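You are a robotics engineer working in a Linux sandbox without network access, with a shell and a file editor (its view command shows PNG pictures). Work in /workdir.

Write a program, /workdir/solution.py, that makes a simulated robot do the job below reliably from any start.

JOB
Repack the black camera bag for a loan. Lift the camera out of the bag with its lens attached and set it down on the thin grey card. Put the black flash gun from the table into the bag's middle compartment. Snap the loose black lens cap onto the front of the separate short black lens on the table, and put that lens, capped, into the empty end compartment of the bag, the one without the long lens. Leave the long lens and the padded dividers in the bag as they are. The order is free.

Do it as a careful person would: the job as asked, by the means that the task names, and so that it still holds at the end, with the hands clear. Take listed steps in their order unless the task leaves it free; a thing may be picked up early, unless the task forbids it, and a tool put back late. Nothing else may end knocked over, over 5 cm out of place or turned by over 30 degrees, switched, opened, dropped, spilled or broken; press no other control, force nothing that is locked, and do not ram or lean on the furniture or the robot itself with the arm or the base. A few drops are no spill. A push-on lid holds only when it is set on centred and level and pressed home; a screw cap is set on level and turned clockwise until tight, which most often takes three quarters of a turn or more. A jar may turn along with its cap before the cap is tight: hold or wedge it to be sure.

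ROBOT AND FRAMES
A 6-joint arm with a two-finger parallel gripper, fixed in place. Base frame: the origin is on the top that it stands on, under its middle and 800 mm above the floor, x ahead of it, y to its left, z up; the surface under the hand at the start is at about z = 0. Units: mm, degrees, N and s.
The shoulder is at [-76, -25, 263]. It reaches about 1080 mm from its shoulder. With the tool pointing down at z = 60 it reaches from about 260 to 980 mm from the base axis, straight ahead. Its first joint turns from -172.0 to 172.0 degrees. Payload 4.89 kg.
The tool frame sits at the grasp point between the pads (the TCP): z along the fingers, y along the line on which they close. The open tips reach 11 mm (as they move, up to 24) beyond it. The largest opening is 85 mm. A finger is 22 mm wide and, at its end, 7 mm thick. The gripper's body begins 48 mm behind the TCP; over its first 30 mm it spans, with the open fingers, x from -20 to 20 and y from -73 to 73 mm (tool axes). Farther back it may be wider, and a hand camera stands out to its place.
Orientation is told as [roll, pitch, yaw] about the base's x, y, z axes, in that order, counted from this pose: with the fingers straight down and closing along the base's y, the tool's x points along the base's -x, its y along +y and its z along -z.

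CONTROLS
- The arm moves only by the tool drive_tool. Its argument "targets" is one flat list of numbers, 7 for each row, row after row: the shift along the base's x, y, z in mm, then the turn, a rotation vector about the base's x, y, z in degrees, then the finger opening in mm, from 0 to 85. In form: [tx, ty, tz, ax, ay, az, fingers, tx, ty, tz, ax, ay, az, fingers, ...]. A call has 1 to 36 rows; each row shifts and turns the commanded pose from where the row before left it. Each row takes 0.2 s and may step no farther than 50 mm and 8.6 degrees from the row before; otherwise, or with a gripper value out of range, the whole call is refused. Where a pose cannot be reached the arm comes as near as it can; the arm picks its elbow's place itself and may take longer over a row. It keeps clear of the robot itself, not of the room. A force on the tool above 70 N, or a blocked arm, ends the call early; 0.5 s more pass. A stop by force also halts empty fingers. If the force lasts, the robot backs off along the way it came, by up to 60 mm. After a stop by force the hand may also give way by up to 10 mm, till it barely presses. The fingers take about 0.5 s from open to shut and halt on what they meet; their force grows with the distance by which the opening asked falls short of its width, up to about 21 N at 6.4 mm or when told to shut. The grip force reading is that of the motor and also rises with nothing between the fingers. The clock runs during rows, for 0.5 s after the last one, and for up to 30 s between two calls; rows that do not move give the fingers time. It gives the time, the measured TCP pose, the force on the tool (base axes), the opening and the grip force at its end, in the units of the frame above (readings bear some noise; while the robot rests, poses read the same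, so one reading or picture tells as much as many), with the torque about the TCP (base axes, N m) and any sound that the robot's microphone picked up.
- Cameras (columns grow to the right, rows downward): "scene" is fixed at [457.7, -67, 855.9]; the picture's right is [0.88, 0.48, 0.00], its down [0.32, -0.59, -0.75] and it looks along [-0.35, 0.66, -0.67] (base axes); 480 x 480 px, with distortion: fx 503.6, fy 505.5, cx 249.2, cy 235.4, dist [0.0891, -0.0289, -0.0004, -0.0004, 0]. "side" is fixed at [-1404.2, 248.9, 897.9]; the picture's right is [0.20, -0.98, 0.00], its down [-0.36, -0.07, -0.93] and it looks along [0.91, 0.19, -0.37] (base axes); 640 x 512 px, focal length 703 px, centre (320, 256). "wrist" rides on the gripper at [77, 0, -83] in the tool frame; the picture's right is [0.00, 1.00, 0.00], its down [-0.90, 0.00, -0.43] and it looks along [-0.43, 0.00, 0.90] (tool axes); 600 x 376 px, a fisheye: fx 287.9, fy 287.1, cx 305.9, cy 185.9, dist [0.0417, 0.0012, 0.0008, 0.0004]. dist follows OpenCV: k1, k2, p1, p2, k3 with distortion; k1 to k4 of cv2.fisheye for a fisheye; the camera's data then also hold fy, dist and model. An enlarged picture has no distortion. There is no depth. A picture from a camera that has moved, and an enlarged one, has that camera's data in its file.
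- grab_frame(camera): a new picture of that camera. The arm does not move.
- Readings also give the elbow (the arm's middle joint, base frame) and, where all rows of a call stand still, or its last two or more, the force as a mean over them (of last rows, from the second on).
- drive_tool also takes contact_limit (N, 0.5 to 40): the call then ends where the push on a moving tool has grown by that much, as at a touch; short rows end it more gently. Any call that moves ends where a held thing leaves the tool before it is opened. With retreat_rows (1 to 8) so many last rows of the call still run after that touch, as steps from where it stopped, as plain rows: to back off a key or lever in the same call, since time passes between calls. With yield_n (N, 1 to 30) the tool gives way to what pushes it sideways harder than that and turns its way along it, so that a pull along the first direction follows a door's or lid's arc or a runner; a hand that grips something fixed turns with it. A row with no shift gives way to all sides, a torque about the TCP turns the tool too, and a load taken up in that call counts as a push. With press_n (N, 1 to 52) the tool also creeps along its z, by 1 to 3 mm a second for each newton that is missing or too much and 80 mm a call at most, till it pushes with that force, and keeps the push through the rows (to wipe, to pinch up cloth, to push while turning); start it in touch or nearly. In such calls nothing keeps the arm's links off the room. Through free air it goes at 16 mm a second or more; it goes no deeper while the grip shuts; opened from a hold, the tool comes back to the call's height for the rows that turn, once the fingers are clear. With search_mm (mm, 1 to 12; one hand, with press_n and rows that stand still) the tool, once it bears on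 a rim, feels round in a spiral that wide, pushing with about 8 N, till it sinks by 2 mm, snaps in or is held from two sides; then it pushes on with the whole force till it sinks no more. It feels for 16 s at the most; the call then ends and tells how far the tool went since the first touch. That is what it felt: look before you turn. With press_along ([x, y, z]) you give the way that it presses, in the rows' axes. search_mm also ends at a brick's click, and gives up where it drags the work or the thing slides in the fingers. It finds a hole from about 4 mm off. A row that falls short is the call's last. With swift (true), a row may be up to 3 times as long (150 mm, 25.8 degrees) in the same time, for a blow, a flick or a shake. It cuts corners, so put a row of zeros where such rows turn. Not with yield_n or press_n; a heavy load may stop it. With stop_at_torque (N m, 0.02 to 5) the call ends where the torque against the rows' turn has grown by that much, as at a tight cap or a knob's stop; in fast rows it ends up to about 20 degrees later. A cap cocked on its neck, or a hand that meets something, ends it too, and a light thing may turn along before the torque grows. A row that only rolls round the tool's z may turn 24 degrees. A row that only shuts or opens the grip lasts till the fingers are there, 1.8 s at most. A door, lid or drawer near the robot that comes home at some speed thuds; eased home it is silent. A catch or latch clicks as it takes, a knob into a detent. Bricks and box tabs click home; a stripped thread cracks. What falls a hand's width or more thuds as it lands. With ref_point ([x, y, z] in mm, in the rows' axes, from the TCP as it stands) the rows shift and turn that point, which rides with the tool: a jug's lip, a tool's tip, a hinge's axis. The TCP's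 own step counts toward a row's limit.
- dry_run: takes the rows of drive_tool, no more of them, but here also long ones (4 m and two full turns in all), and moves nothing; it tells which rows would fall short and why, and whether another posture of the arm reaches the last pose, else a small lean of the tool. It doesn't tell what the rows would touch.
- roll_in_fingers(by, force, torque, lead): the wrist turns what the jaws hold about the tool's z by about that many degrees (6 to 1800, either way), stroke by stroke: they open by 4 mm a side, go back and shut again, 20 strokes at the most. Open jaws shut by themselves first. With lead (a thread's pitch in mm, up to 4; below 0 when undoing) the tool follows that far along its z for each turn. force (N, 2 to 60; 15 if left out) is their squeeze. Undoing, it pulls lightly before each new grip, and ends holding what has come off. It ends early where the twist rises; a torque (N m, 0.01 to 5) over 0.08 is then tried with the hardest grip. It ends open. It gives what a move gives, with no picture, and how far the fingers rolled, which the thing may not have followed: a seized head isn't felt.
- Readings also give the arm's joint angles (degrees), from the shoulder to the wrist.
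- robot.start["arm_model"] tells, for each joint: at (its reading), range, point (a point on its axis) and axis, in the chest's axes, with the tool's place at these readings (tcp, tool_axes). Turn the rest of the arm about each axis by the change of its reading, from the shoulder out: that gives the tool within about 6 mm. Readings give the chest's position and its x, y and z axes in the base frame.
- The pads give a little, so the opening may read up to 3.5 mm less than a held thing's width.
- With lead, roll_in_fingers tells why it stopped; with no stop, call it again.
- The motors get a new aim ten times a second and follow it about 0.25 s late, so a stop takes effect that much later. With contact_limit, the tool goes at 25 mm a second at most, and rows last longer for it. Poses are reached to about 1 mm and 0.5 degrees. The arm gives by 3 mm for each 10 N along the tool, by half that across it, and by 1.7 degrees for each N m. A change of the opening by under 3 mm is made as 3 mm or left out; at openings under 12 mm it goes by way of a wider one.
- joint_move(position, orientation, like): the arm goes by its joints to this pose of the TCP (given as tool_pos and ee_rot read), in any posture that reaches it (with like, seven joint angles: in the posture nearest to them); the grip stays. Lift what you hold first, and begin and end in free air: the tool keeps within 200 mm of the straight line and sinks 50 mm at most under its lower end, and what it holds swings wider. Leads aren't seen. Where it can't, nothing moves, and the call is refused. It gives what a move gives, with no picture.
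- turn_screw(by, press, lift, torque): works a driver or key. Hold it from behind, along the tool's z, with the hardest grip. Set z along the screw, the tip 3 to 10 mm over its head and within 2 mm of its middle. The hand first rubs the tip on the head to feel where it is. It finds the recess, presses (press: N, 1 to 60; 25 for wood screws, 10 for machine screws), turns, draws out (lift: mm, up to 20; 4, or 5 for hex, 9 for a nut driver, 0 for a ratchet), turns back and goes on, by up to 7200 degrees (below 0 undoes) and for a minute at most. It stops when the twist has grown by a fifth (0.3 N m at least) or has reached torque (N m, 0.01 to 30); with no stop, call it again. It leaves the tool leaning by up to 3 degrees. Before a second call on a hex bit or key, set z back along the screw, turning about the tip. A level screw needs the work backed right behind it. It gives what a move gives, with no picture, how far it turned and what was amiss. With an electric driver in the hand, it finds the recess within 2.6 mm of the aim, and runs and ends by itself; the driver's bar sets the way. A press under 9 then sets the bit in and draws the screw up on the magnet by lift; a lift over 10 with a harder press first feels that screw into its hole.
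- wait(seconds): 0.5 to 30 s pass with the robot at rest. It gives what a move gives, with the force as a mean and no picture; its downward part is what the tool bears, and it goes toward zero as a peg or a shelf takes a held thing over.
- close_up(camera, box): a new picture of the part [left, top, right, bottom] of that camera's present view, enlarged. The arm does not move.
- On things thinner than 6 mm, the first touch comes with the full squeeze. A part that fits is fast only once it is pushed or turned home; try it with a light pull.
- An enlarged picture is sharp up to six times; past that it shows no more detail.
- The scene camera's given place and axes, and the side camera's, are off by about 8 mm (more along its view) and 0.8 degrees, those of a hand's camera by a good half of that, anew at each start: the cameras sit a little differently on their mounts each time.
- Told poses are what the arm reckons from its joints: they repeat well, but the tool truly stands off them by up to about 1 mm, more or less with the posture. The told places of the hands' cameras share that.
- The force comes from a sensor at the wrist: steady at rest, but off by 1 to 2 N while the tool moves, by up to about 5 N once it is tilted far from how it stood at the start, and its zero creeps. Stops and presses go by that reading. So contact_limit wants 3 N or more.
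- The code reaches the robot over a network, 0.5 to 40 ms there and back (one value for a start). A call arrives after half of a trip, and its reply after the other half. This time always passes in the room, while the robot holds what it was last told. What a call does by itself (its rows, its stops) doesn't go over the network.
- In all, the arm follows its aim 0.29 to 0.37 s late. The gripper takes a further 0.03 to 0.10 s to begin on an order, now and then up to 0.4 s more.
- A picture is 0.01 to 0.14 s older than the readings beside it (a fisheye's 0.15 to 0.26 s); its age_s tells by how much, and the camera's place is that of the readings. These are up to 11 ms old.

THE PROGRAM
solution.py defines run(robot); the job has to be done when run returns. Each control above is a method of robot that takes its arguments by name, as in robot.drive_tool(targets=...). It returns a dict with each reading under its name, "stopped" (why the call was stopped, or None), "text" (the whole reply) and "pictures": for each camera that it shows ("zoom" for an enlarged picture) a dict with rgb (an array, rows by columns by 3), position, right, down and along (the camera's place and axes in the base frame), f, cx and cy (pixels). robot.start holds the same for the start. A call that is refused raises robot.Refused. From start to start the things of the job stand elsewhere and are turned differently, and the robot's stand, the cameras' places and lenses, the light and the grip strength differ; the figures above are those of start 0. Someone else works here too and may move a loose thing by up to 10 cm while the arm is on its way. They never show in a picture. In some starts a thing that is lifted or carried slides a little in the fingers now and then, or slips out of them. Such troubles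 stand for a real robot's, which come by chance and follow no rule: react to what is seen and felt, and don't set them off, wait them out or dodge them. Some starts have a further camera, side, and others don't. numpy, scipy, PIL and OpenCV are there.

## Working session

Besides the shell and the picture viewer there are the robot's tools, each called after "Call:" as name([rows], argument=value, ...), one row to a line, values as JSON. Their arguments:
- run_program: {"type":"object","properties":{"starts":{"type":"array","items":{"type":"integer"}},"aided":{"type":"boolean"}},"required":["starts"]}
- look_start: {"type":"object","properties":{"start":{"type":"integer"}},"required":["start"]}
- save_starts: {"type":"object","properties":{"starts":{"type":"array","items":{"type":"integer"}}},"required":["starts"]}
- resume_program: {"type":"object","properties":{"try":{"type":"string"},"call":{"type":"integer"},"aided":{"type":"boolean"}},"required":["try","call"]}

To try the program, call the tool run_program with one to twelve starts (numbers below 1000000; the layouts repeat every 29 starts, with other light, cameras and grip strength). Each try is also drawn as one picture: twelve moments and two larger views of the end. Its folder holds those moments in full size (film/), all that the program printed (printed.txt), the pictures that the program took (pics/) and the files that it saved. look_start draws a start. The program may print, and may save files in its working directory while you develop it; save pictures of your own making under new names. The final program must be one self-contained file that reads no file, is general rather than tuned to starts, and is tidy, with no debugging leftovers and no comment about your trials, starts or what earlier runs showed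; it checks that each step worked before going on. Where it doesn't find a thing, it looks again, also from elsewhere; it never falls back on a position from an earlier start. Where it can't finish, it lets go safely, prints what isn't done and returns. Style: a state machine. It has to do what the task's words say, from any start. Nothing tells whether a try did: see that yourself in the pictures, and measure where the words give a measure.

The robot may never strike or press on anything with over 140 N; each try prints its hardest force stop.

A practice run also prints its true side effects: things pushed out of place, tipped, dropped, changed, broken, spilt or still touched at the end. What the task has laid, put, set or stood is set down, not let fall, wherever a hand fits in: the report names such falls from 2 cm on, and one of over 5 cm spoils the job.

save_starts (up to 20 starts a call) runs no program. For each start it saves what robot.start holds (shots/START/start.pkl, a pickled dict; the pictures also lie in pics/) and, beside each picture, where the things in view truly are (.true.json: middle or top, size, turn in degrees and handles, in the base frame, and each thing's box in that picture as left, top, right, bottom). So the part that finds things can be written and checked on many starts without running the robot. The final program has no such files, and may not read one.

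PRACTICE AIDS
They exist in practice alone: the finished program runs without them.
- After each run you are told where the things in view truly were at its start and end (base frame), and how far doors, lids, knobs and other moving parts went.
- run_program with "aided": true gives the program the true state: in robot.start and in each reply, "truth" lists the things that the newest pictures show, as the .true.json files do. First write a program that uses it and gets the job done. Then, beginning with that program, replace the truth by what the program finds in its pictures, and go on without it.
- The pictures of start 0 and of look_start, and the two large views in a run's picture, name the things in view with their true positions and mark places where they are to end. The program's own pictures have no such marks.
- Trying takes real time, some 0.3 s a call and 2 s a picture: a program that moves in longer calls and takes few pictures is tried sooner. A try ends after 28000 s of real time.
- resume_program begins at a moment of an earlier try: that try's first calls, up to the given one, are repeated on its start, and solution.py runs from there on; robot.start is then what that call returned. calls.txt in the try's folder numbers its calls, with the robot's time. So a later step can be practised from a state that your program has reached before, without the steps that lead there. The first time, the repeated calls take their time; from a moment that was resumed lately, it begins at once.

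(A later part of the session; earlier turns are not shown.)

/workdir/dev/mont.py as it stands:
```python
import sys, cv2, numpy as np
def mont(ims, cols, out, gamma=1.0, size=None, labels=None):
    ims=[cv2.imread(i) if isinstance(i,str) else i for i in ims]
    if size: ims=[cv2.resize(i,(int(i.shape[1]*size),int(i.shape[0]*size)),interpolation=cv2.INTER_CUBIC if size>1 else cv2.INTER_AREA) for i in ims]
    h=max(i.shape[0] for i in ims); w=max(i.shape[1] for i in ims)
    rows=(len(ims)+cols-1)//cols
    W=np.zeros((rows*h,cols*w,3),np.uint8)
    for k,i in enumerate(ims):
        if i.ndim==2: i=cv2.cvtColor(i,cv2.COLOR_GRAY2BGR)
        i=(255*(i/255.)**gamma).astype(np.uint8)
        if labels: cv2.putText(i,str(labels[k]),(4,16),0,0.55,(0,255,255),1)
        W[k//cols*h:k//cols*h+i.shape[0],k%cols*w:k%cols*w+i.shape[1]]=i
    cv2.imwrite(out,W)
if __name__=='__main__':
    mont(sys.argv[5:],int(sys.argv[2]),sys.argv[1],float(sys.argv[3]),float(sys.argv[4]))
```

Call:
run_program(starts=[3,12,15,16,17,18,19,20], aided=true)

```text
start 3: the program ran to its end; ended at 731 s after 288 calls; force stops 0; side effects: none; picture: runs/022_start3/film.png
truly, at the start (base frame, mm): reflex camera middle [793.0, 416.0, 74.0], turned 176.0 degrees; grey card middle [509.0, 540.0, 1.0], turned 81.0 degrees; flash gun middle [685.0, 682.0, 30.0], turned -101.0 degrees; fixed telephoto lens middle [491.0, 129.0, 42.0], turned -78.0 degrees; right bag compartment top [739.0, 275.0, 12.0], turned -135.0 degrees; zip pull middle [696.0, 214.0, 231.0], turned -129.0 degrees; zip pull middle [783.0, 194.0, 205.0], turned -115.0 degrees; focus ring middle [491.0, 129.0, 51.0], turned to 0.0 degrees (shut 0.0, open 150.0)
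truly, at the end (base frame, mm): reflex camera middle [492.0, 545.0, 64.0], turned 178.0 degrees; grey card middle [509.0, 540.0, 1.0], turned 81.0 degrees; flash gun middle [850.0, 356.0, 42.0], turned 65.0 degrees; fixed telephoto lens middle [582.0, 99.0, 33.0], turned -109.0 degrees; right bag compartment top [739.0, 275.0, 12.0], turned -135.0 degrees; tablet strap middle [908.0, 312.0, 196.0], its own corners [[894.0, 343.0, 128.0], [864.0, 309.0, 128.0], [919.0, 284.0, 259.0], [956.0, 306.0, 269.0]], 55% lying open; zip pull middle [696.0, 214.0, 231.0], turned -129.0 degrees; zip pull middle [783.0, 194.0, 205.0], turned -115.0 degrees; camera bag middle [851.0, 377.0, 138.0]; right padded divider middle [801.0, 343.0, 78.0], turned -135.0 degrees; zip pull middle [996.0, 501.0, 234.0], turned 36.0 degrees; flash battery door middle [859.0, 347.0, 73.0], turned to -0.0 degrees (shut 0.0, open 120.0); right divider tab middle [736.0, 399.0, 76.0], turned to -0.0 degrees (shut -70.0, open 70.0); right divider front hook tape middle [729.0, 410.0, 76.0], turned to 0.0 degrees (shut -25.0, open 25.0); left padded divider middle [877.0, 425.0, 78.0], turned -135.0 degrees; zoom sleeve middle [874.0, 487.0, 104.0], slid to -0.1 (shut 0.0, open -30.0)
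truly, parts that move: focus ring turns from 0 (shut) to 150 (open) degrees: 0 at the start, 0 to 0.3 on the way, 0.1 at the end; card door turns from 0 (shut) to 120 (open) degrees: -0 at the start, -0 to -0 on the way, -0 at the end; battery door turns from 0 (shut) to 110 (open) degrees: 0 at the start, 0 to 0 on the way, 0 at the end; camera power switch turns from 0 (shut) to 35 (open) degrees: 0 at the start, 0 to 0 on the way, 0 at the end; mode dial turns from 0 (shut) to 180 (open) degrees: 0 at the start, 0 to 0 on the way, 0 at the end; right divider tab turns from -70 (shut) to 70 (open) degrees: 0 at the start, -0.3 to 0 on the way, -0 at the end; fixed telephoto aperture ring turns from 0 (shut) to 45 (open) degrees: 0 at the start, 0 to 0 on the way, 0 at the end; battery door latch slides from 0 (shut) to 4 (open) mm: 0 at the start, 0 to 0 on the way, 0 at the end
in hand [-0.9, -0.9, 20.2] [0.57, 0.95]; on lens [0.0, -0.1, 1.5]; overhang 0 [0.82]; 12; 24; dot [-0.1, -0.5] bag [825.2, 386.3, 0.0, 315.3]; on card [-0.6, 0.2, 4.0]; dot out [-2.4, 1.2, 0.0]; Setback in STOW_LENS: the short lens slipped out of the fingers
Setback in PICK_LENS: the short lens is nowhere to be seen
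Setback in PICK_LENS: the short lens is nowhere to be seen
Setback in PICK_LENS: the short lens is nowhere to be seen
Setback in PICK_LENS: the short lens is nowhere to be seen
Setback in PICK_LENS: the short lens is nowhere to be seen
Setback in PICK_LENS: the short lens is nowhere to be seen
Setback in PICK_LENS: the short lens is nowhere to be seen
flash down [-0.1, -0.2, -42.3]; Not done: putting the capped lens into the end compartment
heard  snap thud

start 12: the program ran to its end; ended at 223 s after 109 calls; force stops 0; side effects: none; picture: runs/022_start12/film.png
truly, at the start (base frame, mm): reflex camera middle [267.0, 805.0, 74.0], turned -139.0 degrees; grey card middle [73.0, 566.0, 1.0], turned 2.0 degrees; flash gun middle [2.0, 917.0, 30.0], turned -56.0 degrees; fixed telephoto lens middle [221.0, 396.0, 42.0], turned -84.0 degrees
truly, at the end (base frame, mm): reflex camera middle [74.0, 584.0, 64.0], turned 99.0 degrees; grey card middle [73.0, 566.0, 1.0], turned 2.0 degrees; flash gun middle [350.0, 805.0, 41.0], turned 107.0 degrees; fixed telephoto lens middle [327.0, 690.0, 53.0], turned -81.0 degrees; tablet strap middle [422.0, 813.0, 195.0], its own corners [[389.0, 824.0, 127.0], [393.0, 779.0, 127.0], [450.0, 801.0, 258.0], [460.0, 842.0, 267.0]], 57% lying open; zip pull middle [341.0, 594.0, 230.0], turned -84.0 degrees; zip pull middle [416.0, 641.0, 204.0], turned -70.0 degrees; camera bag middle [335.0, 819.0, 137.0]; fifty-five millimetre lens cap middle [327.0, 690.0, 97.0], turned -87.0 degrees; right padded divider middle [324.0, 758.0, 77.0], turned -90.0 degrees; zip pull middle [350.0, 1008.0, 233.0], turned 81.0 degrees; flash battery door middle [363.0, 805.0, 72.0], turned to -0.0 degrees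 (shut 0.0, open 120.0); right divider tab middle [238.0, 752.0, 75.0], turned to 0.0 degrees (shut -70.0, open 70.0); focus ring middle [327.0, 690.0, 62.0], turned to 0.1 degrees (shut 0.0, open 150.0); right divider front hook tape middle [226.0, 755.0, 75.0], turned to -0.0 degrees (shut -25.0, open 25.0); left padded divider middle [320.0, 871.0, 77.0], turned -90.0 degrees
truly, parts that move: card door turns from 0 (shut) to 120 (open) degrees: -0 at the start, -0 to -0 on the way, -0 at the end; battery door turns from 0 (shut) to 110 (open) degrees: 0 at the start, 0 to 0 on the way, 0 at the end; zoom ring turns from 0 (shut) to 70 (open) degrees: 0 at the start, 0 to 0.1 on the way, 0.1 at the end; zoom sleeve slides from 0 (shut) to -30 (open) mm: -0 at the start, -0.3 to -0 on the way, -0.3 at the end; mode dial turns from 0 (shut) to 180 (open) degrees: 0 at the start, 0 to 0 on the way, 0 at the end; right divider tab turns from -70 (shut) to 70 (open) degrees: 0 at the start, -0.5 to 0 on the way, 0 at the end; focus ring turns from 0 (shut) to 150 (open) degrees: 0 at the start, 0 to 0.1 on the way, 0.1 at the end; fixed telephoto aperture ring turns from 0 (shut) to 45 (open) degrees: 0 at the start, 0 to 0 on the way, 0 at the end
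in hand [-1.4, -0.5, 21.3] [0.57, 0.92]; on lens [-0.5, -0.1, 0.5]; overhang 0 [0.82]; 12; dot [-0.2, -0.5] bag [309.9, 806.5, 0.0, 0.6]; on card [-0.1, -0.2, 4.1]; dot out [-1.5, 1.1, 0.0]; Setback in STOW_LENS: the short lens slipped out of the fingers
lens down [-0.2, -0.4, -17.6]; flash down [0.6, 1.1, -40.4]; The bag is repacked.
heard  snap

start 15: the program ran to its end; ended at 215 s after 109 calls; force stops 0; side effects: none; picture: runs/022_start15/film.png
truly, at the start (base frame, mm): reflex camera middle [267.0, 805.0, 74.0], turned -139.0 degrees; grey card middle [-6.0, 631.0, 1.0], turned -42.0 degrees; flash gun middle [2.0, 917.0, 30.0], turned -56.0 degrees; fixed telephoto lens middle [244.0, 423.0, 42.0], turned 113.0 degrees; zip pull middle [341.0, 593.0, 231.0], turned -84.0 degrees; zip pull middle [416.0, 641.0, 205.0], turned -70.0 degrees
truly, at the end (base frame, mm): reflex camera middle [-22.0, 620.0, 64.0], turned -125.0 degrees; grey card middle [-6.0, 631.0, 1.0], turned -42.0 degrees; flash gun middle [343.0, 805.0, 41.0], turned 109.0 degrees; fixed telephoto lens middle [326.0, 691.0, 53.0], turned 81.0 degrees; tablet strap middle [422.0, 813.0, 196.0], its own corners [[389.0, 824.0, 127.0], [393.0, 779.0, 127.0], [450.0, 801.0, 259.0], [460.0, 842.0, 268.0]], 57% lying open; zip pull middle [341.0, 593.0, 230.0], turned -84.0 degrees; zip pull middle [416.0, 641.0, 205.0], turned -70.0 degrees; camera bag middle [335.0, 819.0, 138.0]; fifty-five millimetre lens cap middle [326.0, 691.0, 97.0], turned -121.0 degrees; right padded divider middle [324.0, 758.0, 77.0], turned -90.0 degrees; zip pull middle [350.0, 1008.0, 233.0], turned 81.0 degrees; flash battery door middle [356.0, 806.0, 72.0], turned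 to -0.0 degrees (shut 0.0, open 120.0); right divider tab middle [238.0, 752.0, 75.0], turned to 0.0 degrees (shut -70.0, open 70.0); focus ring middle [326.0, 691.0, 62.0], turned to 2.3 degrees (shut 0.0, open 150.0); right divider front hook tape middle [226.0, 755.0, 75.0], turned to -0.0 degrees (shut -25.0, open 25.0); left padded divider middle [320.0, 871.0, 77.0], turned -90.0 degrees
truly, parts that move: card door turns from 0 (shut) to 120 (open) degrees: -0 at the start, -0 to -0 on the way, -0 at the end; battery door turns from 0 (shut) to 110 (open) degrees: 0 at the start, 0 to 0 on the way, 0 at the end; right divider tab turns from -70 (shut) to 70 (open) degrees: 0 at the start, -0.5 to 0 on the way, 0 at the end; mode dial turns from 0 (shut) to 180 (open) degrees: 0 at the start, 0 to 0 on the way, 0 at the end; zoom ring turns from 0 (shut) to 70 (open) degrees: 0 at the start, 0 to 0.2 on the way, 0.1 at the end; focus ring turns from 0 (shut) to 150 (open) degrees: 0 at the start, 0 to 2.3 on the way, 2.3 at the end; fixed telephoto aperture ring turns from 0 (shut) to 45 (open) degrees: 0 at the start, 0 to 0 on the way, 0 at the end; camera power switch turns from 0 (shut) to 35 (open) degrees: 0 at the start, 0 to 0 on the way, 0 at the end
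in hand [-1.2, -0.1, 20.3] [0.54, 0.94]; on lens [-0.1, -0.4, 3.0]; overhang 0 [0.86]; 12; 24; dot [-0.5, -0.4] bag [309.9, 805.7, 0.0, 0.1]; on card [-0.3, 1.0, 13.1]; dot out [-4.7, 0.5, 0.0]; lens down [-0.8, 1.0, -16.7]; Setback in PICK_FLASH: the flash gun slipped out of the fingers
flash down [1.4, 0.9, -39.9]; The bag is repacked.
heard  snap

start 16: the program ran to its end; ended at 211 s after 99 calls; force stops 0; side effects: none; picture: runs/022_start16/film.png
truly, at the start (base frame, mm): reflex camera middle [267.0, 855.0, 74.0], turned -139.0 degrees; grey card middle [71.0, 724.0, 1.0], turned 48.0 degrees; flash gun middle [2.0, 967.0, 30.0], turned -56.0 degrees; fixed telephoto lens middle [262.0, 474.0, 42.0], turned 118.0 degrees; zip pull middle [341.0, 644.0, 231.0], turned -84.0 degrees; zip pull middle [212.0, 670.0, 60.0], turned -169.0 degrees
truly, at the end (base frame, mm): reflex camera middle [58.0, 736.0, 64.0], turned 145.0 degrees; grey card middle [71.0, 724.0, 1.0], turned 48.0 degrees; flash gun middle [350.0, 852.0, 41.0], turned 108.0 degrees; fixed telephoto lens middle [326.0, 741.0, 53.0], turned 92.0 degrees; tablet strap middle [422.0, 863.0, 196.0], its own corners [[389.0, 874.0, 127.0], [393.0, 829.0, 127.0], [449.0, 851.0, 259.0], [460.0, 892.0, 268.0]], 57% lying open; zip pull middle [341.0, 644.0, 230.0], turned -84.0 degrees; zip pull middle [416.0, 691.0, 205.0], turned -70.0 degrees; camera bag middle [335.0, 869.0, 138.0]; fifty-five millimetre lens cap middle [326.0, 741.0, 98.0], turned -116.0 degrees; right padded divider middle [324.0, 808.0, 77.0], turned -90.0 degrees; zip pull middle [350.0, 1058.0, 233.0], turned 81.0 degrees; flash battery door middle [363.0, 851.0, 72.0], turned to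 -0.0 degrees (shut 0.0, open 120.0); right divider tab middle [238.0, 802.0, 75.0], turned to -0.1 degrees (shut -70.0, open 70.0); focus ring middle [326.0, 741.0, 62.0], turned to 0.2 degrees (shut 0.0, open 150.0); right divider front hook tape middle [226.0, 805.0, 75.0], turned to 0.1 degrees (shut -25.0, open 25.0); left padded divider middle [320.0, 921.0, 77.0], turned -90.0 degrees
truly, parts that move: card door turns from 0 (shut) to 120 (open) degrees: -0 at the start, -0 to -0 on the way, -0 at the end; battery door turns from 0 (shut) to 110 (open) degrees: 0 at the start, 0 to 0 on the way, 0 at the end; right divider tab turns from -70 (shut) to 70 (open) degrees: 0 at the start, -0.8 to 0 on the way, -0.1 at the end; zoom ring turns from 0 (shut) to 70 (open) degrees: 0 at the start, 0 to 0.1 on the way, 0.1 at the end; mode dial turns from 0 (shut) to 180 (open) degrees: 0 at the start, 0 to 0 on the way, 0 at the end; focus ring turns from 0 (shut) to 150 (open) degrees: 0 at the start, 0 to 0.2 on the way, 0.2 at the end; fixed telephoto aperture ring turns from 0 (shut) to 45 (open) degrees: 0 at the start, 0 to 0 on the way, 0 at the end; battery door latch slides from 0 (shut) to 4 (open) mm: 0 at the start, 0 to 0 on the way, 0 at the end
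in hand [-1.1, 0.3, 21.1] [0.55, 0.94]; on lens [-0.2, -0.1, -0.1]; overhang 0 [0.85]; 12; 24; 36; dot [-0.5, -0.5] bag [310.6, 855.0, 0.0, -0.0]; on card [-0.1, -0.7, 0.0]; dot out [-2.3, 1.4, 0.0]; lens down [-0.7, 0.5, -18.3]; flash down [0.7, 0.1, -43.2]; The bag is repacked.
heard  snap

start 17: the program ran to its end; ended at 244 s after 131 calls; force stops 0; side effects: none; picture: runs/022_start17/film.png
truly, at the start (base frame, mm): reflex camera middle [793.0, 416.0, 74.0], turned 176.0 degrees; grey card middle [450.0, 552.0, 1.0], turned 44.0 degrees; flash gun middle [685.0, 682.0, 30.0], turned -101.0 degrees; fixed telephoto lens middle [474.0, 163.0, 42.0], turned 154.0 degrees; zip pull middle [696.0, 214.0, 231.0], turned -129.0 degrees
truly, at the end (base frame, mm): reflex camera middle [452.0, -30.0, 71.0], turned -169.0 degrees; grey card middle [450.0, 552.0, 1.0], turned 44.0 degrees; flash gun middle [685.0, 682.0, 30.0], turned -101.0 degrees; middle bag compartment top [828.0, 390.0, 12.0], turned -135.0 degrees; fixed telephoto lens middle [754.0, 291.0, 54.0], turned 157.0 degrees; tablet strap middle [908.0, 312.0, 196.0], its own corners [[894.0, 343.0, 128.0], [864.0, 309.0, 128.0], [919.0, 284.0, 259.0], [956.0, 305.0, 268.0]], 57% lying open; zip pull middle [696.0, 214.0, 231.0], turned -129.0 degrees; zip pull middle [783.0, 194.0, 205.0], turned -115.0 degrees; camera bag middle [851.0, 377.0, 138.0]; fifty-five millimetre lens cap middle [754.0, 291.0, 98.0], turned -155.0 degrees; right padded divider middle [801.0, 343.0, 77.0], turned -135.0 degrees; zip pull middle [996.0, 500.0, 234.0], turned 36.0 degrees; right divider tab middle [736.0, 399.0, 75.0], turned to 0.0 degrees (shut -70.0, open 70.0);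 focus ring middle [754.0, 291.0, 63.0], turned to 0.5 degrees (shut 0.0, open 150.0); right divider front hook tape middle [729.0, 410.0, 75.0], turned to -0.0 degrees (shut -25.0, open 25.0); left padded divider middle [877.0, 425.0, 77.0], turned -135.0 degrees
truly, parts that move: card door turns from 0 (shut) to 120 (open) degrees: -0 at the start, -0 to -0 on the way, 0 at the end; battery door turns from 0 (shut) to 110 (open) degrees: 0 at the start, 0 to 0 on the way, 0 at the end; right divider tab turns from -70 (shut) to 70 (open) degrees: 0 at the start, -0.9 to 0 on the way, 0 at the end; mode dial turns from 0 (shut) to 180 (open) degrees: 0 at the start, 0 to 0 on the way, 0 at the end; zoom ring turns from 0 (shut) to 70 (open) degrees: 0 at the start, 0 to 0.2 on the way, 0.2 at the end; focus ring turns from 0 (shut) to 150 (open) degrees: 0 at the start, 0 to 0.5 on the way, 0.5 at the end; fixed telephoto aperture ring turns from 0 (shut) to 45 (open) degrees: 0 at the start, 0 to 0 on the way, 0 at the end; flash lock wheel turns from 0 (shut) to 120 (open) degrees: 0 at the start, 0 to 0 on the way, 0 at the end
Setback in SEAT_CAP: the lens cap slipped out of the fingers
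overhang 3 [0.76]; Setback in CHECK_CAP: the lens cap is not seen on the lens
in hand [-0.1, -0.5, 21.0] [0.55, 0.94]; Setback in SEAT_CAP: the lens cap slipped out of the fingers
overhang 3 [0.9]; 12; 24; dot [-0.4, -0.3] bag [824.2, 384.6, 0.0, 315.3]; Setback in SET_CAMERA: the camera slipped out of the fingers
Setback in LIFT_CAMERA: the camera is not seen in its compartment
Setback in LIFT_CAMERA: the camera is not seen in its compartment
Setback in LIFT_CAMERA: the camera is not seen in its compartment
Setback in LIFT_CAMERA: the camera is not seen in its compartment
Setback in LIFT_CAMERA: the camera is not seen in its compartment
Setback in LIFT_CAMERA: the camera is not seen in its compartment
Setback in LIFT_CAMERA: the camera is not seen in its compartment
lens down [-0.2, -0.2, -17.9]; Not done: setting the camera on the grey card; putting the flash gun into the middle compartment
heard  thud snap thud

start 18: the program ran to its end; ended at 200 s after 94 calls; force stops 0; side effects: none; picture: runs/022_start18/film.png
truly, at the start (base frame, mm): reflex camera middle [793.0, 416.0, 74.0], turned 176.0 degrees; grey card middle [392.0, 474.0, 1.0], turned 41.0 degrees; flash gun middle [685.0, 682.0, 30.0], turned -101.0 degrees; fixed telephoto lens middle [507.0, 144.0, 42.0], turned -1.0 degrees; zip pull middle [696.0, 214.0, 231.0], turned -129.0 degrees
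truly, at the end (base frame, mm): reflex camera middle [401.0, 458.0, 64.0], turned -42.0 degrees; grey card middle [392.0, 474.0, 1.0], turned 41.0 degrees; flash gun middle [850.0, 356.0, 41.0], turned 62.0 degrees; fixed telephoto lens middle [754.0, 292.0, 53.0], turned -13.0 degrees; tablet strap middle [908.0, 312.0, 195.0], its own corners [[894.0, 343.0, 127.0], [864.0, 309.0, 127.0], [919.0, 284.0, 258.0], [956.0, 305.0, 268.0]], 55% lying open; zip pull middle [696.0, 214.0, 230.0], turned -129.0 degrees; zip pull middle [783.0, 194.0, 204.0], turned -115.0 degrees; camera bag middle [851.0, 377.0, 137.0]; fifty-five millimetre lens cap middle [754.0, 292.0, 97.0], turned -146.0 degrees; right padded divider middle [801.0, 343.0, 77.0], turned -135.0 degrees; zip pull middle [996.0, 500.0, 233.0], turned 36.0 degrees; flash battery door middle [859.0, 346.0, 72.0], turned to -0.0 degrees (shut 0.0, open 120.0); right divider tab middle [736.0, 399.0, 75.0], turned to -0.1 degrees (shut -70.0, open 70.0); focus ring middle [754.0, 292.0, 62.0], turned to 0.0 degrees (shut 0.0, open 150.0); right divider front hook tape middle [729.0, 409.0, 75.0], turned to 0.1 degrees (shut -25.0, open 25.0); left padded divider middle [877.0, 425.0, 77.0], turned -135.0 degrees
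truly, parts that move: battery door turns from 0 (shut) to 110 (open) degrees: 0 at the start, 0 to 0 on the way, 0 at the end; card door turns from 0 (shut) to 120 (open) degrees: -0 at the start, -0 to -0 on the way, -0 at the end; zoom ring turns from 0 (shut) to 70 (open) degrees: 0 at the start, 0 to 0.2 on the way, 0.2 at the end; zoom sleeve slides from 0 (shut) to -30 (open) mm: -0 at the start, -0.3 to -0 on the way, -0.3 at the end; mode dial turns from 0 (shut) to 180 (open) degrees: 0 at the start, 0 to 0 on the way, 0 at the end; right divider tab turns from -70 (shut) to 70 (open) degrees: 0 at the start, -0.7 to 0 on the way, -0.1 at the end; focus ring turns from 0 (shut) to 150 (open) degrees: 0 at the start, 0 to 0 on the way, 0 at the end; fixed telephoto aperture ring turns from 0 (shut) to 45 (open) degrees: 0 at the start, 0 to 0 on the way, 0 at the end
in hand [-1.2, 0.5, 20.6] [0.57, 0.95]; on lens [0.5, 0.1, 0.9]; overhang 0 [0.81]; 12; 24; dot [-0.1, -0.4] bag [823.8, 384.6, 0.0, 315.2]; on card [0.3, -0.1, 1.4]; dot out [-3.6, 0.6, 0.0]; lens down [-0.0, -0.1, -17.3]; flash down [0.7, 0.8, -44.1]; The bag is repacked.
heard  snap

start 19: the program ran to its end; ended at 670 s after 261 calls; force stops 0; side effects: none; picture: runs/022_start19/film.png
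truly, at the start (base frame, mm): reflex camera middle [267.0, 805.0, 74.0], turned -139.0 degrees; grey card middle [83.0, 755.0, 1.0], turned -100.0 degrees; flash gun middle [2.0, 917.0, 30.0], turned -56.0 degrees; fixed telephoto lens middle [231.0, 419.0, 42.0], turned 88.0 degrees; zip pull middle [341.0, 593.0, 231.0], turned -84.0 degrees; zip pull middle [416.0, 641.0, 205.0], turned -70.0 degrees; focus ring middle [231.0, 419.0, 51.0], turned to 0.0 degrees (shut 0.0, open 150.0)
truly, at the end (base frame, mm): reflex camera middle [267.0, 805.0, 73.0], turned -142.0 degrees; grey card middle [83.0, 755.0, 1.0], turned -100.0 degrees; flash gun middle [2.0, 917.0, 30.0], turned -56.0 degrees; fixed telephoto lens middle [327.0, 690.0, 54.0], turned 76.0 degrees; tablet strap middle [422.0, 813.0, 196.0], its own corners [[389.0, 824.0, 128.0], [393.0, 779.0, 128.0], [450.0, 801.0, 259.0], [461.0, 842.0, 268.0]], 55% lying open; zip pull middle [341.0, 593.0, 231.0], turned -84.0 degrees; zip pull middle [416.0, 641.0, 205.0], turned -70.0 degrees; camera bag middle [335.0, 819.0, 138.0]; card door middle [244.0, 798.0, 136.0], turned to -0.0 degrees (shut 0.0, open 120.0); battery door latch middle [290.0, 766.0, 118.0], slid to 0.0 (shut 0.0, open 4.0); battery door middle [267.0, 764.0, 115.0], turned to 0.0 degrees (shut 0.0, open 110.0); fifty-five millimetre lens cap middle [327.0, 690.0, 98.0], turned -102.0 degrees; right padded divider middle [324.0, 758.0, 77.0], turned -90.0 degrees; mode dial middle [252.0, 831.0, 102.0], turned to 0.0 degrees (shut 0.0, open 180.0); zip pull middle [350.0, 1008.0, 234.0], turned 81.0 degrees; right divider tab middle [239.0, 752.0, 75.0], turned to 0.0 degrees (shut -70.0, open 70.0)
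truly, parts that move: focus ring turns from 0 (shut) to 150 (open) degrees: 0 at the start, 0 to 0.7 on the way, 0.7 at the end; card door turns from 0 (shut) to 120 (open) degrees: -0 at the start, -0 to -0 on the way, -0 at the end; battery door turns from 0 (shut) to 110 (open) degrees: 0 at the start, 0 to 0 on the way, 0 at the end; right divider tab turns from -70 (shut) to 70 (open) degrees: 0 at the start, -1 to 0 on the way, 0 at the end; zoom ring turns from 0 (shut) to 70 (open) degrees: 0 at the start, 0 to 0.2 on the way, 0.1 at the end; mode dial turns from 0 (shut) to 180 (open) degrees: 0 at the start, 0 to 0 on the way, 0 at the end; fixed telephoto aperture ring turns from 0 (shut) to 45 (open) degrees: 0 at the start, 0 to 0 on the way, 0 at the end; battery door latch slides from 0 (shut) to 4 (open) mm: 0 at the start, 0 to 0 on the way, 0 at the end
in hand [-1.1, 0.7, 20.9] [0.57, 0.95]; on lens [-0.4, 0.5, 0.4]; overhang 0 [0.83]; 12; 24; dot [-0.5, -0.4] bag [310.1, 805.3, 0.0, 0.2]; Setback in SET_CAMERA: the grey card is no longer under the hand
dot [-0.2, 0.2] bag [310.1, 804.6, 0.0, 0.1]; Setback in SET_CAMERA: the grey card is no longer under the hand
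dot [0.2, 0.4] bag [310.3, 804.8, 0.0, 0.2]; Setback in SET_CAMERA: the grey card is no longer under the hand
dot [-1.1, -0.1] bag [310.4, 804.7, 0.0, 0.1]; Setback in SET_CAMERA: the grey card is no longer under the hand
dot [-0.7, 0.1] bag [310.3, 804.6, 0.0, 0.1]; Setback in SET_CAMERA: the grey card is no longer under the hand
dot [0.2, 1.6] bag [310.7, 804.7, 0.0, 0.0]; Setback in SET_CAMERA: the grey card is no longer under the hand
dot [-0.1, 1.7] bag [310.8, 804.8, 0.0, -0.1]; Setback in SET_CAMERA: the grey card is no longer under the hand
dot [0.3, 2.0] bag [310.7, 804.9, 0.0, -0.0]; Setback in SET_CAMERA: the grey card is no longer under the hand
lens down [0.7, 0.7, -17.3]; Not done: setting the camera on the grey card; putting the flash gun into the middle compartment
heard  snap

start 20: the program ran to its end; ended at 193 s after 96 calls; force stops 0; side effects: none; picture: runs/022_start20/film.png
truly, at the start (base frame, mm): reflex camera middle [793.0, 416.0, 74.0], turned 176.0 degrees; grey card middle [485.0, 597.0, 1.0], turned -37.0 degrees; flash gun middle [685.0, 682.0, 30.0], turned -101.0 degrees; fixed telephoto lens middle [480.0, 120.0, 42.0], turned 25.0 degrees; zip pull middle [696.0, 214.0, 231.0], turned -129.0 degrees; zip pull middle [783.0, 194.0, 205.0], turned -115.0 degrees
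truly, at the end (base frame, mm): reflex camera middle [473.0, 583.0, 64.0], turned -120.0 degrees; grey card middle [485.0, 597.0, 1.0], turned -37.0 degrees; flash gun middle [852.0, 357.0, 41.0], turned 62.0 degrees; fixed telephoto lens middle [753.0, 292.0, 53.0], turned 28.0 degrees; tablet strap middle [908.0, 312.0, 195.0], its own corners [[894.0, 343.0, 127.0], [864.0, 309.0, 127.0], [919.0, 284.0, 259.0], [956.0, 305.0, 268.0]], 57% lying open; zip pull middle [696.0, 214.0, 230.0], turned -129.0 degrees; zip pull middle [783.0, 194.0, 205.0], turned -115.0 degrees; camera bag middle [851.0, 377.0, 138.0]; fifty-five millimetre lens cap middle [753.0, 292.0, 97.0], turned -132.0 degrees; right padded divider middle [801.0, 343.0, 77.0], turned -135.0 degrees; zip pull middle [996.0, 500.0, 233.0], turned 36.0 degrees; flash battery door middle [860.0, 347.0, 72.0], turned to -0.0 degrees (shut 0.0, open 120.0); right divider tab middle [736.0, 399.0, 75.0], turned to -0.1 degrees (shut -70.0, open 70.0); right divider front hook tape middle [729.0, 409.0, 75.0], turned to 0.1 degrees (shut -25.0, open 25.0); focus ring middle [753.0, 292.0, 62.0], turned to 0.0 degrees (shut 0.0, open 150.0); left padded divider middle [877.0, 425.0, 77.0], turned -135.0 degrees
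truly, parts that move: card door turns from 0 (shut) to 120 (open) degrees: -0 at the start, -0 to -0 on the way, -0 at the end; battery door turns from 0 (shut) to 110 (open) degrees: 0 at the start, 0 to 0 on the way, 0 at the end; right divider tab turns from -70 (shut) to 70 (open) degrees: 0 at the start, -1.1 to 0.2 on the way, -0.1 at the end; zoom ring turns from 0 (shut) to 70 (open) degrees: 0 at the start, 0 to 0.1 on the way, 0.1 at the end; mode dial turns from 0 (shut) to 180 (open) degrees: 0 at the start, 0 to 0 on the way, 0 at the end; focus ring turns from 0 (shut) to 150 (open) degrees: 0 at the start, 0 to 0 on the way, 0 at the end; fixed telephoto aperture ring turns from 0 (shut) to 45 (open) degrees: 0 at the start, 0 to 0 on the way, 0 at the end; zoom sleeve slides from 0 (shut) to -30 (open) mm: -0 at the start, -0.3 to -0 on the way, -0.3 at the end
in hand [-0.9, 0.5, 21.8] [0.55, 0.94]; on lens [0.1, 0.6, -0.2]; overhang 0 [0.85]; 12; 24; dot [-0.6, -0.4] bag [823.6, 386.1, 0.0, 315.3]; on card [-0.4, -0.2, 1.1]; dot out [-1.4, 0.6, 0.0]; lens down [-0.2, 0.2, -17.9]; flash down [0.5, 0.9, -45.0]; The bag is repacked.
heard  snap
```

```bash
cd /workdir; grep -n "left the tool" runs/022_*/trace.txt | cut -c1-210; echo; grep -n -B6 "left the tool" runs/022_start17/trace.txt | cut -d: -f2- | cut -c1-190; echo; grep -B5 "left the tool" runs/022_start3/trace.txt | cut -c1-190;  echo; grep -B4 "left the tool" runs/022_start12/trace.txt | cut -c1-190; echo; grep -B4 "left the tool" runs/022_start15/trace.txt | cut -c1-190
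```

```text
runs/022_start12/trace.txt:65:65 stow_lens t=128.9 n=20 {} p=[219.6, 401.7, 231.3] r=[-0.1, -13.8, -75.0] F=[0.6, 1.3, -1.7] w=0.0 ['stopped in row 4: the held thing left the tool; the commanded pose is now the
runs/022_start15/trace.txt:86:86 pick_flash t=163.7 n=5 {} p=[5.9, 907.3, 96.3] r=[0.2, 24.9, -68.5] F=[0.9, -0.5, 0.0] w=0.0 ['mean force: [0.67, -0.35, 0.08]', 'stopped in row 5: the held thing left the tool;
runs/022_start17/trace.txt:20:20 seat_cap t=40.2 n=10 {} p=[471.9, 229.7, 150.8] r=[0.2, 0.3, 90.0] F=[0.2, 0.4, 0.4] w=0.0 ['heard: thud', 'stopped in row 8: the held thing left the tool; the commanded pose is
runs/022_start17/trace.txt:38:38 seat_cap t=70.1 n=5 {} p=[475.4, 162.9, 118.8] r=[-1.0, 0.1, 75.0] F=[-0.3, 0.5, 16.9] w=14.4 ['mean force: [-0.33, 0.44, 0.88]', 'stopped in row 5: the held thing left the tool
runs/022_start17/trace.txt:82:82 set_camera t=172.5 n=13 {} p=[720.6, 49.9, 505.3] r=[0.3, 10.0, -80.6] F=[0.3, 0.2, 0.2] w=0.0 ['mean force: [0.02, 0.24, 0.02]', 'heard: thud', 'stopped in row 12: the held thi
runs/022_start3/trace.txt:64:64 stow_lens t=114.2 n=20 {} p=[495.4, 134.9, 341.7] r=[-0.1, -14.2, -119.6] F=[0.9, 0.6, -1.0] w=0.0 ['heard: thud', 'stopped in row 8: the held thing left the tool; the commanded 

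 [0.46, 0.46, 0.59]']
15-15 pick_cap grab_frame
 3} p=[367.7, 267.5, 15.4] r=[0.0, 0.0, 89.9] F=[0.1, 0.0, 0.9] w=72.4 ['stopped in row 7: the force on the tool changed by as much as was asked; the commanded pose now lies on the ro']
 5} p=[367.7, 267.5, 20.0] r=[-0.1, 0.0, 90.5] F=[0.2, 0.1, 0.7] w=72.0 []
 [0.4, 0.35, 0.56]']
 [-0.21, 0.25, -0.41]']
20 seat_cap t=40.2 n=10 {} p=[471.9, 229.7, 150.8] r=[0.2, 0.3, 90.0] F=[0.2, 0.4, 0.4] w=0.0 ['heard: thud', 'stopped in row 8: the held thing left the tool; the commanded pose is now the m
--
 3} p=[424.6, 247.4, 15.6] r=[0.0, -0.1, 74.9] F=[0.3, 0.6, 0.9] w=72.0 ['stopped in row 8: the force on the tool changed by as much as was asked; the commanded pose now lies on the ro']
 5} p=[424.8, 248.0, 19.7] r=[0.0, -0.1, 75.4] F=[0.1, 0.4, 0.1] w=72.0 []
 [-0.19, 0.49, 0.16]']
 [-0.13, 0.86, -0.04]']
 [0.51, 1.04, 0.55]']
37-37 seat_cap grab_frame
38 seat_cap t=70.1 n=5 {} p=[475.4, 162.9, 118.8] r=[-1.0, 0.1, 75.0] F=[-0.3, 0.5, 16.9] w=14.4 ['mean force: [-0.33, 0.44, 0.88]', 'stopped in row 5: the held thing left the tool; the comm
--
 [0.33, 0.85, -6.59]']
77-77 set_camera grab_frame
 [0.22, 0.08, -6.59]']
79-79 set_camera grab_frame
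 [0.48, 0.5, -7.1]']
81-81 set_camera grab_frame
82 set_camera t=172.5 n=13 {} p=[720.6, 49.9, 505.3] r=[0.3, 10.0, -80.6] F=[0.3, 0.2, 0.2] w=0.0 ['mean force: [0.02, 0.24, 0.02]', 'heard: thud', 'stopped in row 12: the held thing left th

59 pick_lens t=106.2 n=4 {} p=[495.2, 133.9, 116.6] r=[-0.4, -13.9, -120.0] F=[0.9, 0.5, -0.6] w=85.3 ['mean force: [1.31, 0.62, -1.12]']
60 pick_lens grab_frame
61 pick_lens t=108.9 n=9 {'contact_limit': 5} p=[495.1, 134.1, 74.4] r=[-0.1, -14.3, -119.6] F=[1.4, 0.5, -0.4] w=85.3 []
62 pick_lens t=110.3 n=2 {} p=[494.5, 134.5, 74.5] r=[0.1, -14.2, -119.6] F=[1.0, 0.9, -0.4] w=66.4 ['mean force: [0.75, 1.24, 0.08]']
63 pick_lens t=111.9 n=5 {} p=[494.8, 134.2, 104.1] r=[0.0, -14.1, -119.6] F=[0.9, 0.8, -5.1] w=66.4 ['mean force: [0.91, 0.65, -4.98]']
64 stow_lens t=114.2 n=20 {} p=[495.4, 134.9, 341.7] r=[-0.1, -14.2, -119.6] F=[0.9, 0.6, -1.0] w=0.0 ['heard: thud', 'stopped in row 8: the held thing left the tool; the commanded pose is n

61 pick_lens grab_frame
62 pick_lens t=124.0 n=9 {'contact_limit': 5} p=[219.8, 402.0, 74.1] r=[-0.1, -14.1, -75.1] F=[0.9, 1.7, -0.8] w=85.2 []
63 pick_lens t=125.9 n=2 {} p=[219.5, 402.0, 74.3] r=[0.1, -13.9, -75.1] F=[0.1, 1.4, -1.0] w=66.0 ['mean force: [0.07, 1.53, -0.22]']
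64 pick_lens t=127.6 n=5 {} p=[219.6, 401.7, 104.1] r=[0.0, -13.9, -75.1] F=[0.4, 1.6, -5.5] w=66.0 ['mean force: [0.37, 1.42, -5.19]']
65 stow_lens t=128.9 n=20 {} p=[219.6, 401.7, 231.3] r=[-0.1, -13.8, -75.0] F=[0.6, 1.3, -1.7] w=0.0 ['stopped in row 4: the held thing left the tool; the commanded pose is now the measured 

82 pick_flash t=158.5 n=4 {} p=[11.7, 891.3, 97.2] r=[0.2, 24.9, -68.5] F=[-0.1, -0.4, 0.7] w=62.0 ['mean force: [-0.06, -0.06, 0.4]']
83 pick_flash grab_frame
84 pick_flash t=160.9 n=8 {'contact_limit': 5} p=[5.7, 906.8, 66.1] r=[0.2, 24.9, -68.5] F=[0.3, -1.1, 0.4] w=62.0 []
85 pick_flash t=162.1 n=2 {} p=[5.6, 906.9, 66.5] r=[0.3, 24.9, -68.4] F=[0.0, -1.7, 1.1] w=38.0 ['mean force: [0.0, -1.13, 1.11]']
86 pick_flash t=163.7 n=5 {} p=[5.9, 907.3, 96.3] r=[0.2, 24.9, -68.5] F=[0.9, -0.5, 0.0] w=0.0 ['mean force: [0.67, -0.35, 0.08]', 'stopped in row 5: the held thing left the tool; the comma
```

View /workdir/runs/022_start17/film.png

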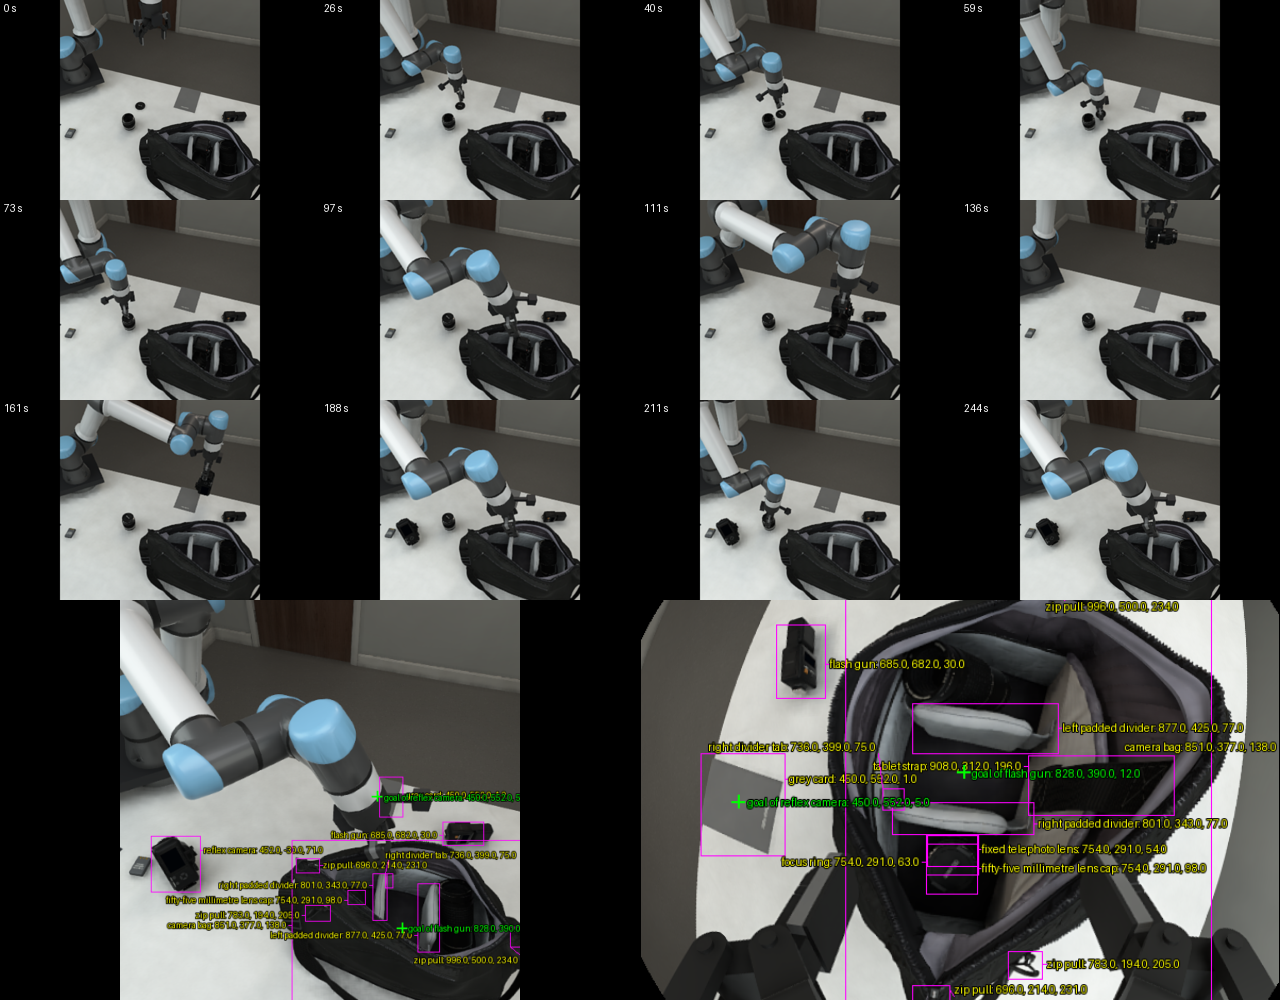

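```bash
cd /workdir; cat dev/ml.py; python3 - <<'EOF'
import pickle
for r in ('022_start17','022_start19'):
    L=pickle.load(open(f'runs/{r}/log.pkl','rb'))
    for i,e in enumerate(L[:32]): print(r,i,e['tag'],e['load'],{k:[int(x) for x in v] for k,v in e['places'].items() if k=='grey card'})
EOF
```

```text
import sys,pickle; sys.path.insert(0,'/workdir/dev')
from mont import mont
L=pickle.load(open(sys.argv[1]+'/log.pkl','rb'))
idx=[int(i) for i in sys.argv[4:]] or range(len(L))
mont([L[i]['pic']['rgb'][...,::-1].copy() for i in idx],int(sys.argv[2]),'/workdir/pics/m.png',0.55,float(sys.argv[3]),[f"{i} {L[i]['tag']}" for i in idx])
022_start17 0 2 survey None {}
022_start17 1 4 survey None {}
022_start17 2 6 survey None {'grey card': [440, 552, 0, 134]}
022_start17 3 8 survey None {'grey card': [440, 552, 0, 134]}
022_start17 4 11 pick_cap None {'grey card': [440, 552, 0, 134]}
022_start17 5 15 pick_cap None {'grey card': [440, 552, 0, 134]}
022_start17 6 23 check_cap None {'grey card': [440, 552, 0, 134]}
022_start17 7 27 pick_cap None {'grey card': [440, 552, 0, 134]}
022_start17 8 31 pick_cap None {'grey card': [440, 552, 0, 134]}
022_start17 9 37 seat_cap lens cap {'grey card': [440, 552, 0, 134]}
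022_start17 10 43 check_cap None {'grey card': [440, 552, 0, 134]}
022_start17 11 53 lift_camera None {'grey card': [440, 552, 0, 134]}
022_start17 12 54 lift_camera None {'grey card': [449, 550, 0, 134]}
022_start17 13 62 set_camera camera {'grey card': [449, 550, 0, 134]}
022_start17 14 64 set_camera camera {}
022_start17 15 66 set_camera camera {}
022_start17 16 68 set_camera camera {}
022_start17 17 70 set_camera camera {}
022_start17 18 72 set_camera camera {}
022_start17 19 75 set_camera camera {}
022_start17 20 77 set_camera camera {'grey card': [449, 550, 0, 134]}
022_start17 21 79 set_camera camera {}
022_start17 22 81 set_camera camera {}
022_start17 23 85 lift_camera None {}
022_start17 24 86 lift_camera None {'grey card': [449, 550, 0, 134]}
022_start17 25 89 lift_camera None {'grey card': [449, 550, 0, 134]}
022_start17 26 90 lift_camera None {'grey card': [449, 550, 0, 134]}
022_start17 27 93 lift_camera None {'grey card': [449, 550, 0, 134]}
022_start17 28 94 lift_camera None {'grey card': [449, 550, 0, 134]}
022_start17 29 97 lift_camera None {'grey card': [449, 550, 0, 134]}
022_start17 30 98 lift_camera None {'grey card': [449, 550, 0, 134]}
022_start17 31 101 lift_camera None {'grey card': [449, 550, 0, 134]}
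022_start19 0 2 survey None {}
022_start19 1 4 survey None {}
022_start19 2 6 survey None {}
022_start19 3 8 survey None {}
022_start19 4 11 pick_cap None {}
022_start19 5 15 pick_cap None {}
022_start19 6 21 seat_cap lens cap {}
022_start19 7 27 check_cap None {}
022_start19 8 37 lift_camera None {}
022_start19 9 38 lift_camera None {}
022_start19 10 46 set_camera camera {}
022_start19 11 49 set_camera camera {'grey card': [80, 754, 0, -9]}
022_start19 12 51 set_camera camera {'grey card': [82, 754, 0, -9]}
022_start19 13 61 lift_camera None {}
022_start19 14 62 lift_camera None {}
022_start19 15 70 set_camera camera {}
022_start19 16 72 set_camera camera {}
022_start19 17 75 set_camera camera {'grey card': [84, 751, 0, -9]}
022_start19 18 77 set_camera camera {'grey card': [82, 754, 0, -9]}
022_start19 19 87 lift_camera None {}
022_start19 20 88 lift_camera None {}
022_start19 21 96 set_camera camera {}
022_start19 22 98 set_camera camera {}
022_start19 23 101 set_camera camera {'grey card': [82, 753, 0, -9]}
022_start19 24 103 set_camera camera {'grey card': [82, 754, 0, -9]}
022_start19 25 113 lift_camera None {}
022_start19 26 114 lift_camera None {}
022_start19 27 122 set_camera camera {}
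022_start19 28 124 set_camera camera {}
022_start19 29 127 set_camera camera {'grey card': [82, 752, 0, -9]}
022_start19 30 129 set_camera camera {'grey card': [82, 754, 0, -9]}
022_start19 31 139 lift_camera None {}
```

```bash
cd /workdir; python3 - <<'EOF'
import sys,pickle; sys.path.insert(0,'/workdir/dev')
from mont import mont
ims=[];labs=[]
for r,idx in (('022_start17',(2,11,13,14)),('022_start19',(0,8,11,12))):
    L=pickle.load(open(f'runs/{r}/log.pkl','rb'))
    for i in idx: ims.append(L[i]['pic']['rgb'][...,::-1].copy()); labs.append(f'{r} {i}')
mont(ims,2,'/workdir/pics/m.png',1.0,1.0,labs)
EOF
```

```text
(no output)
```

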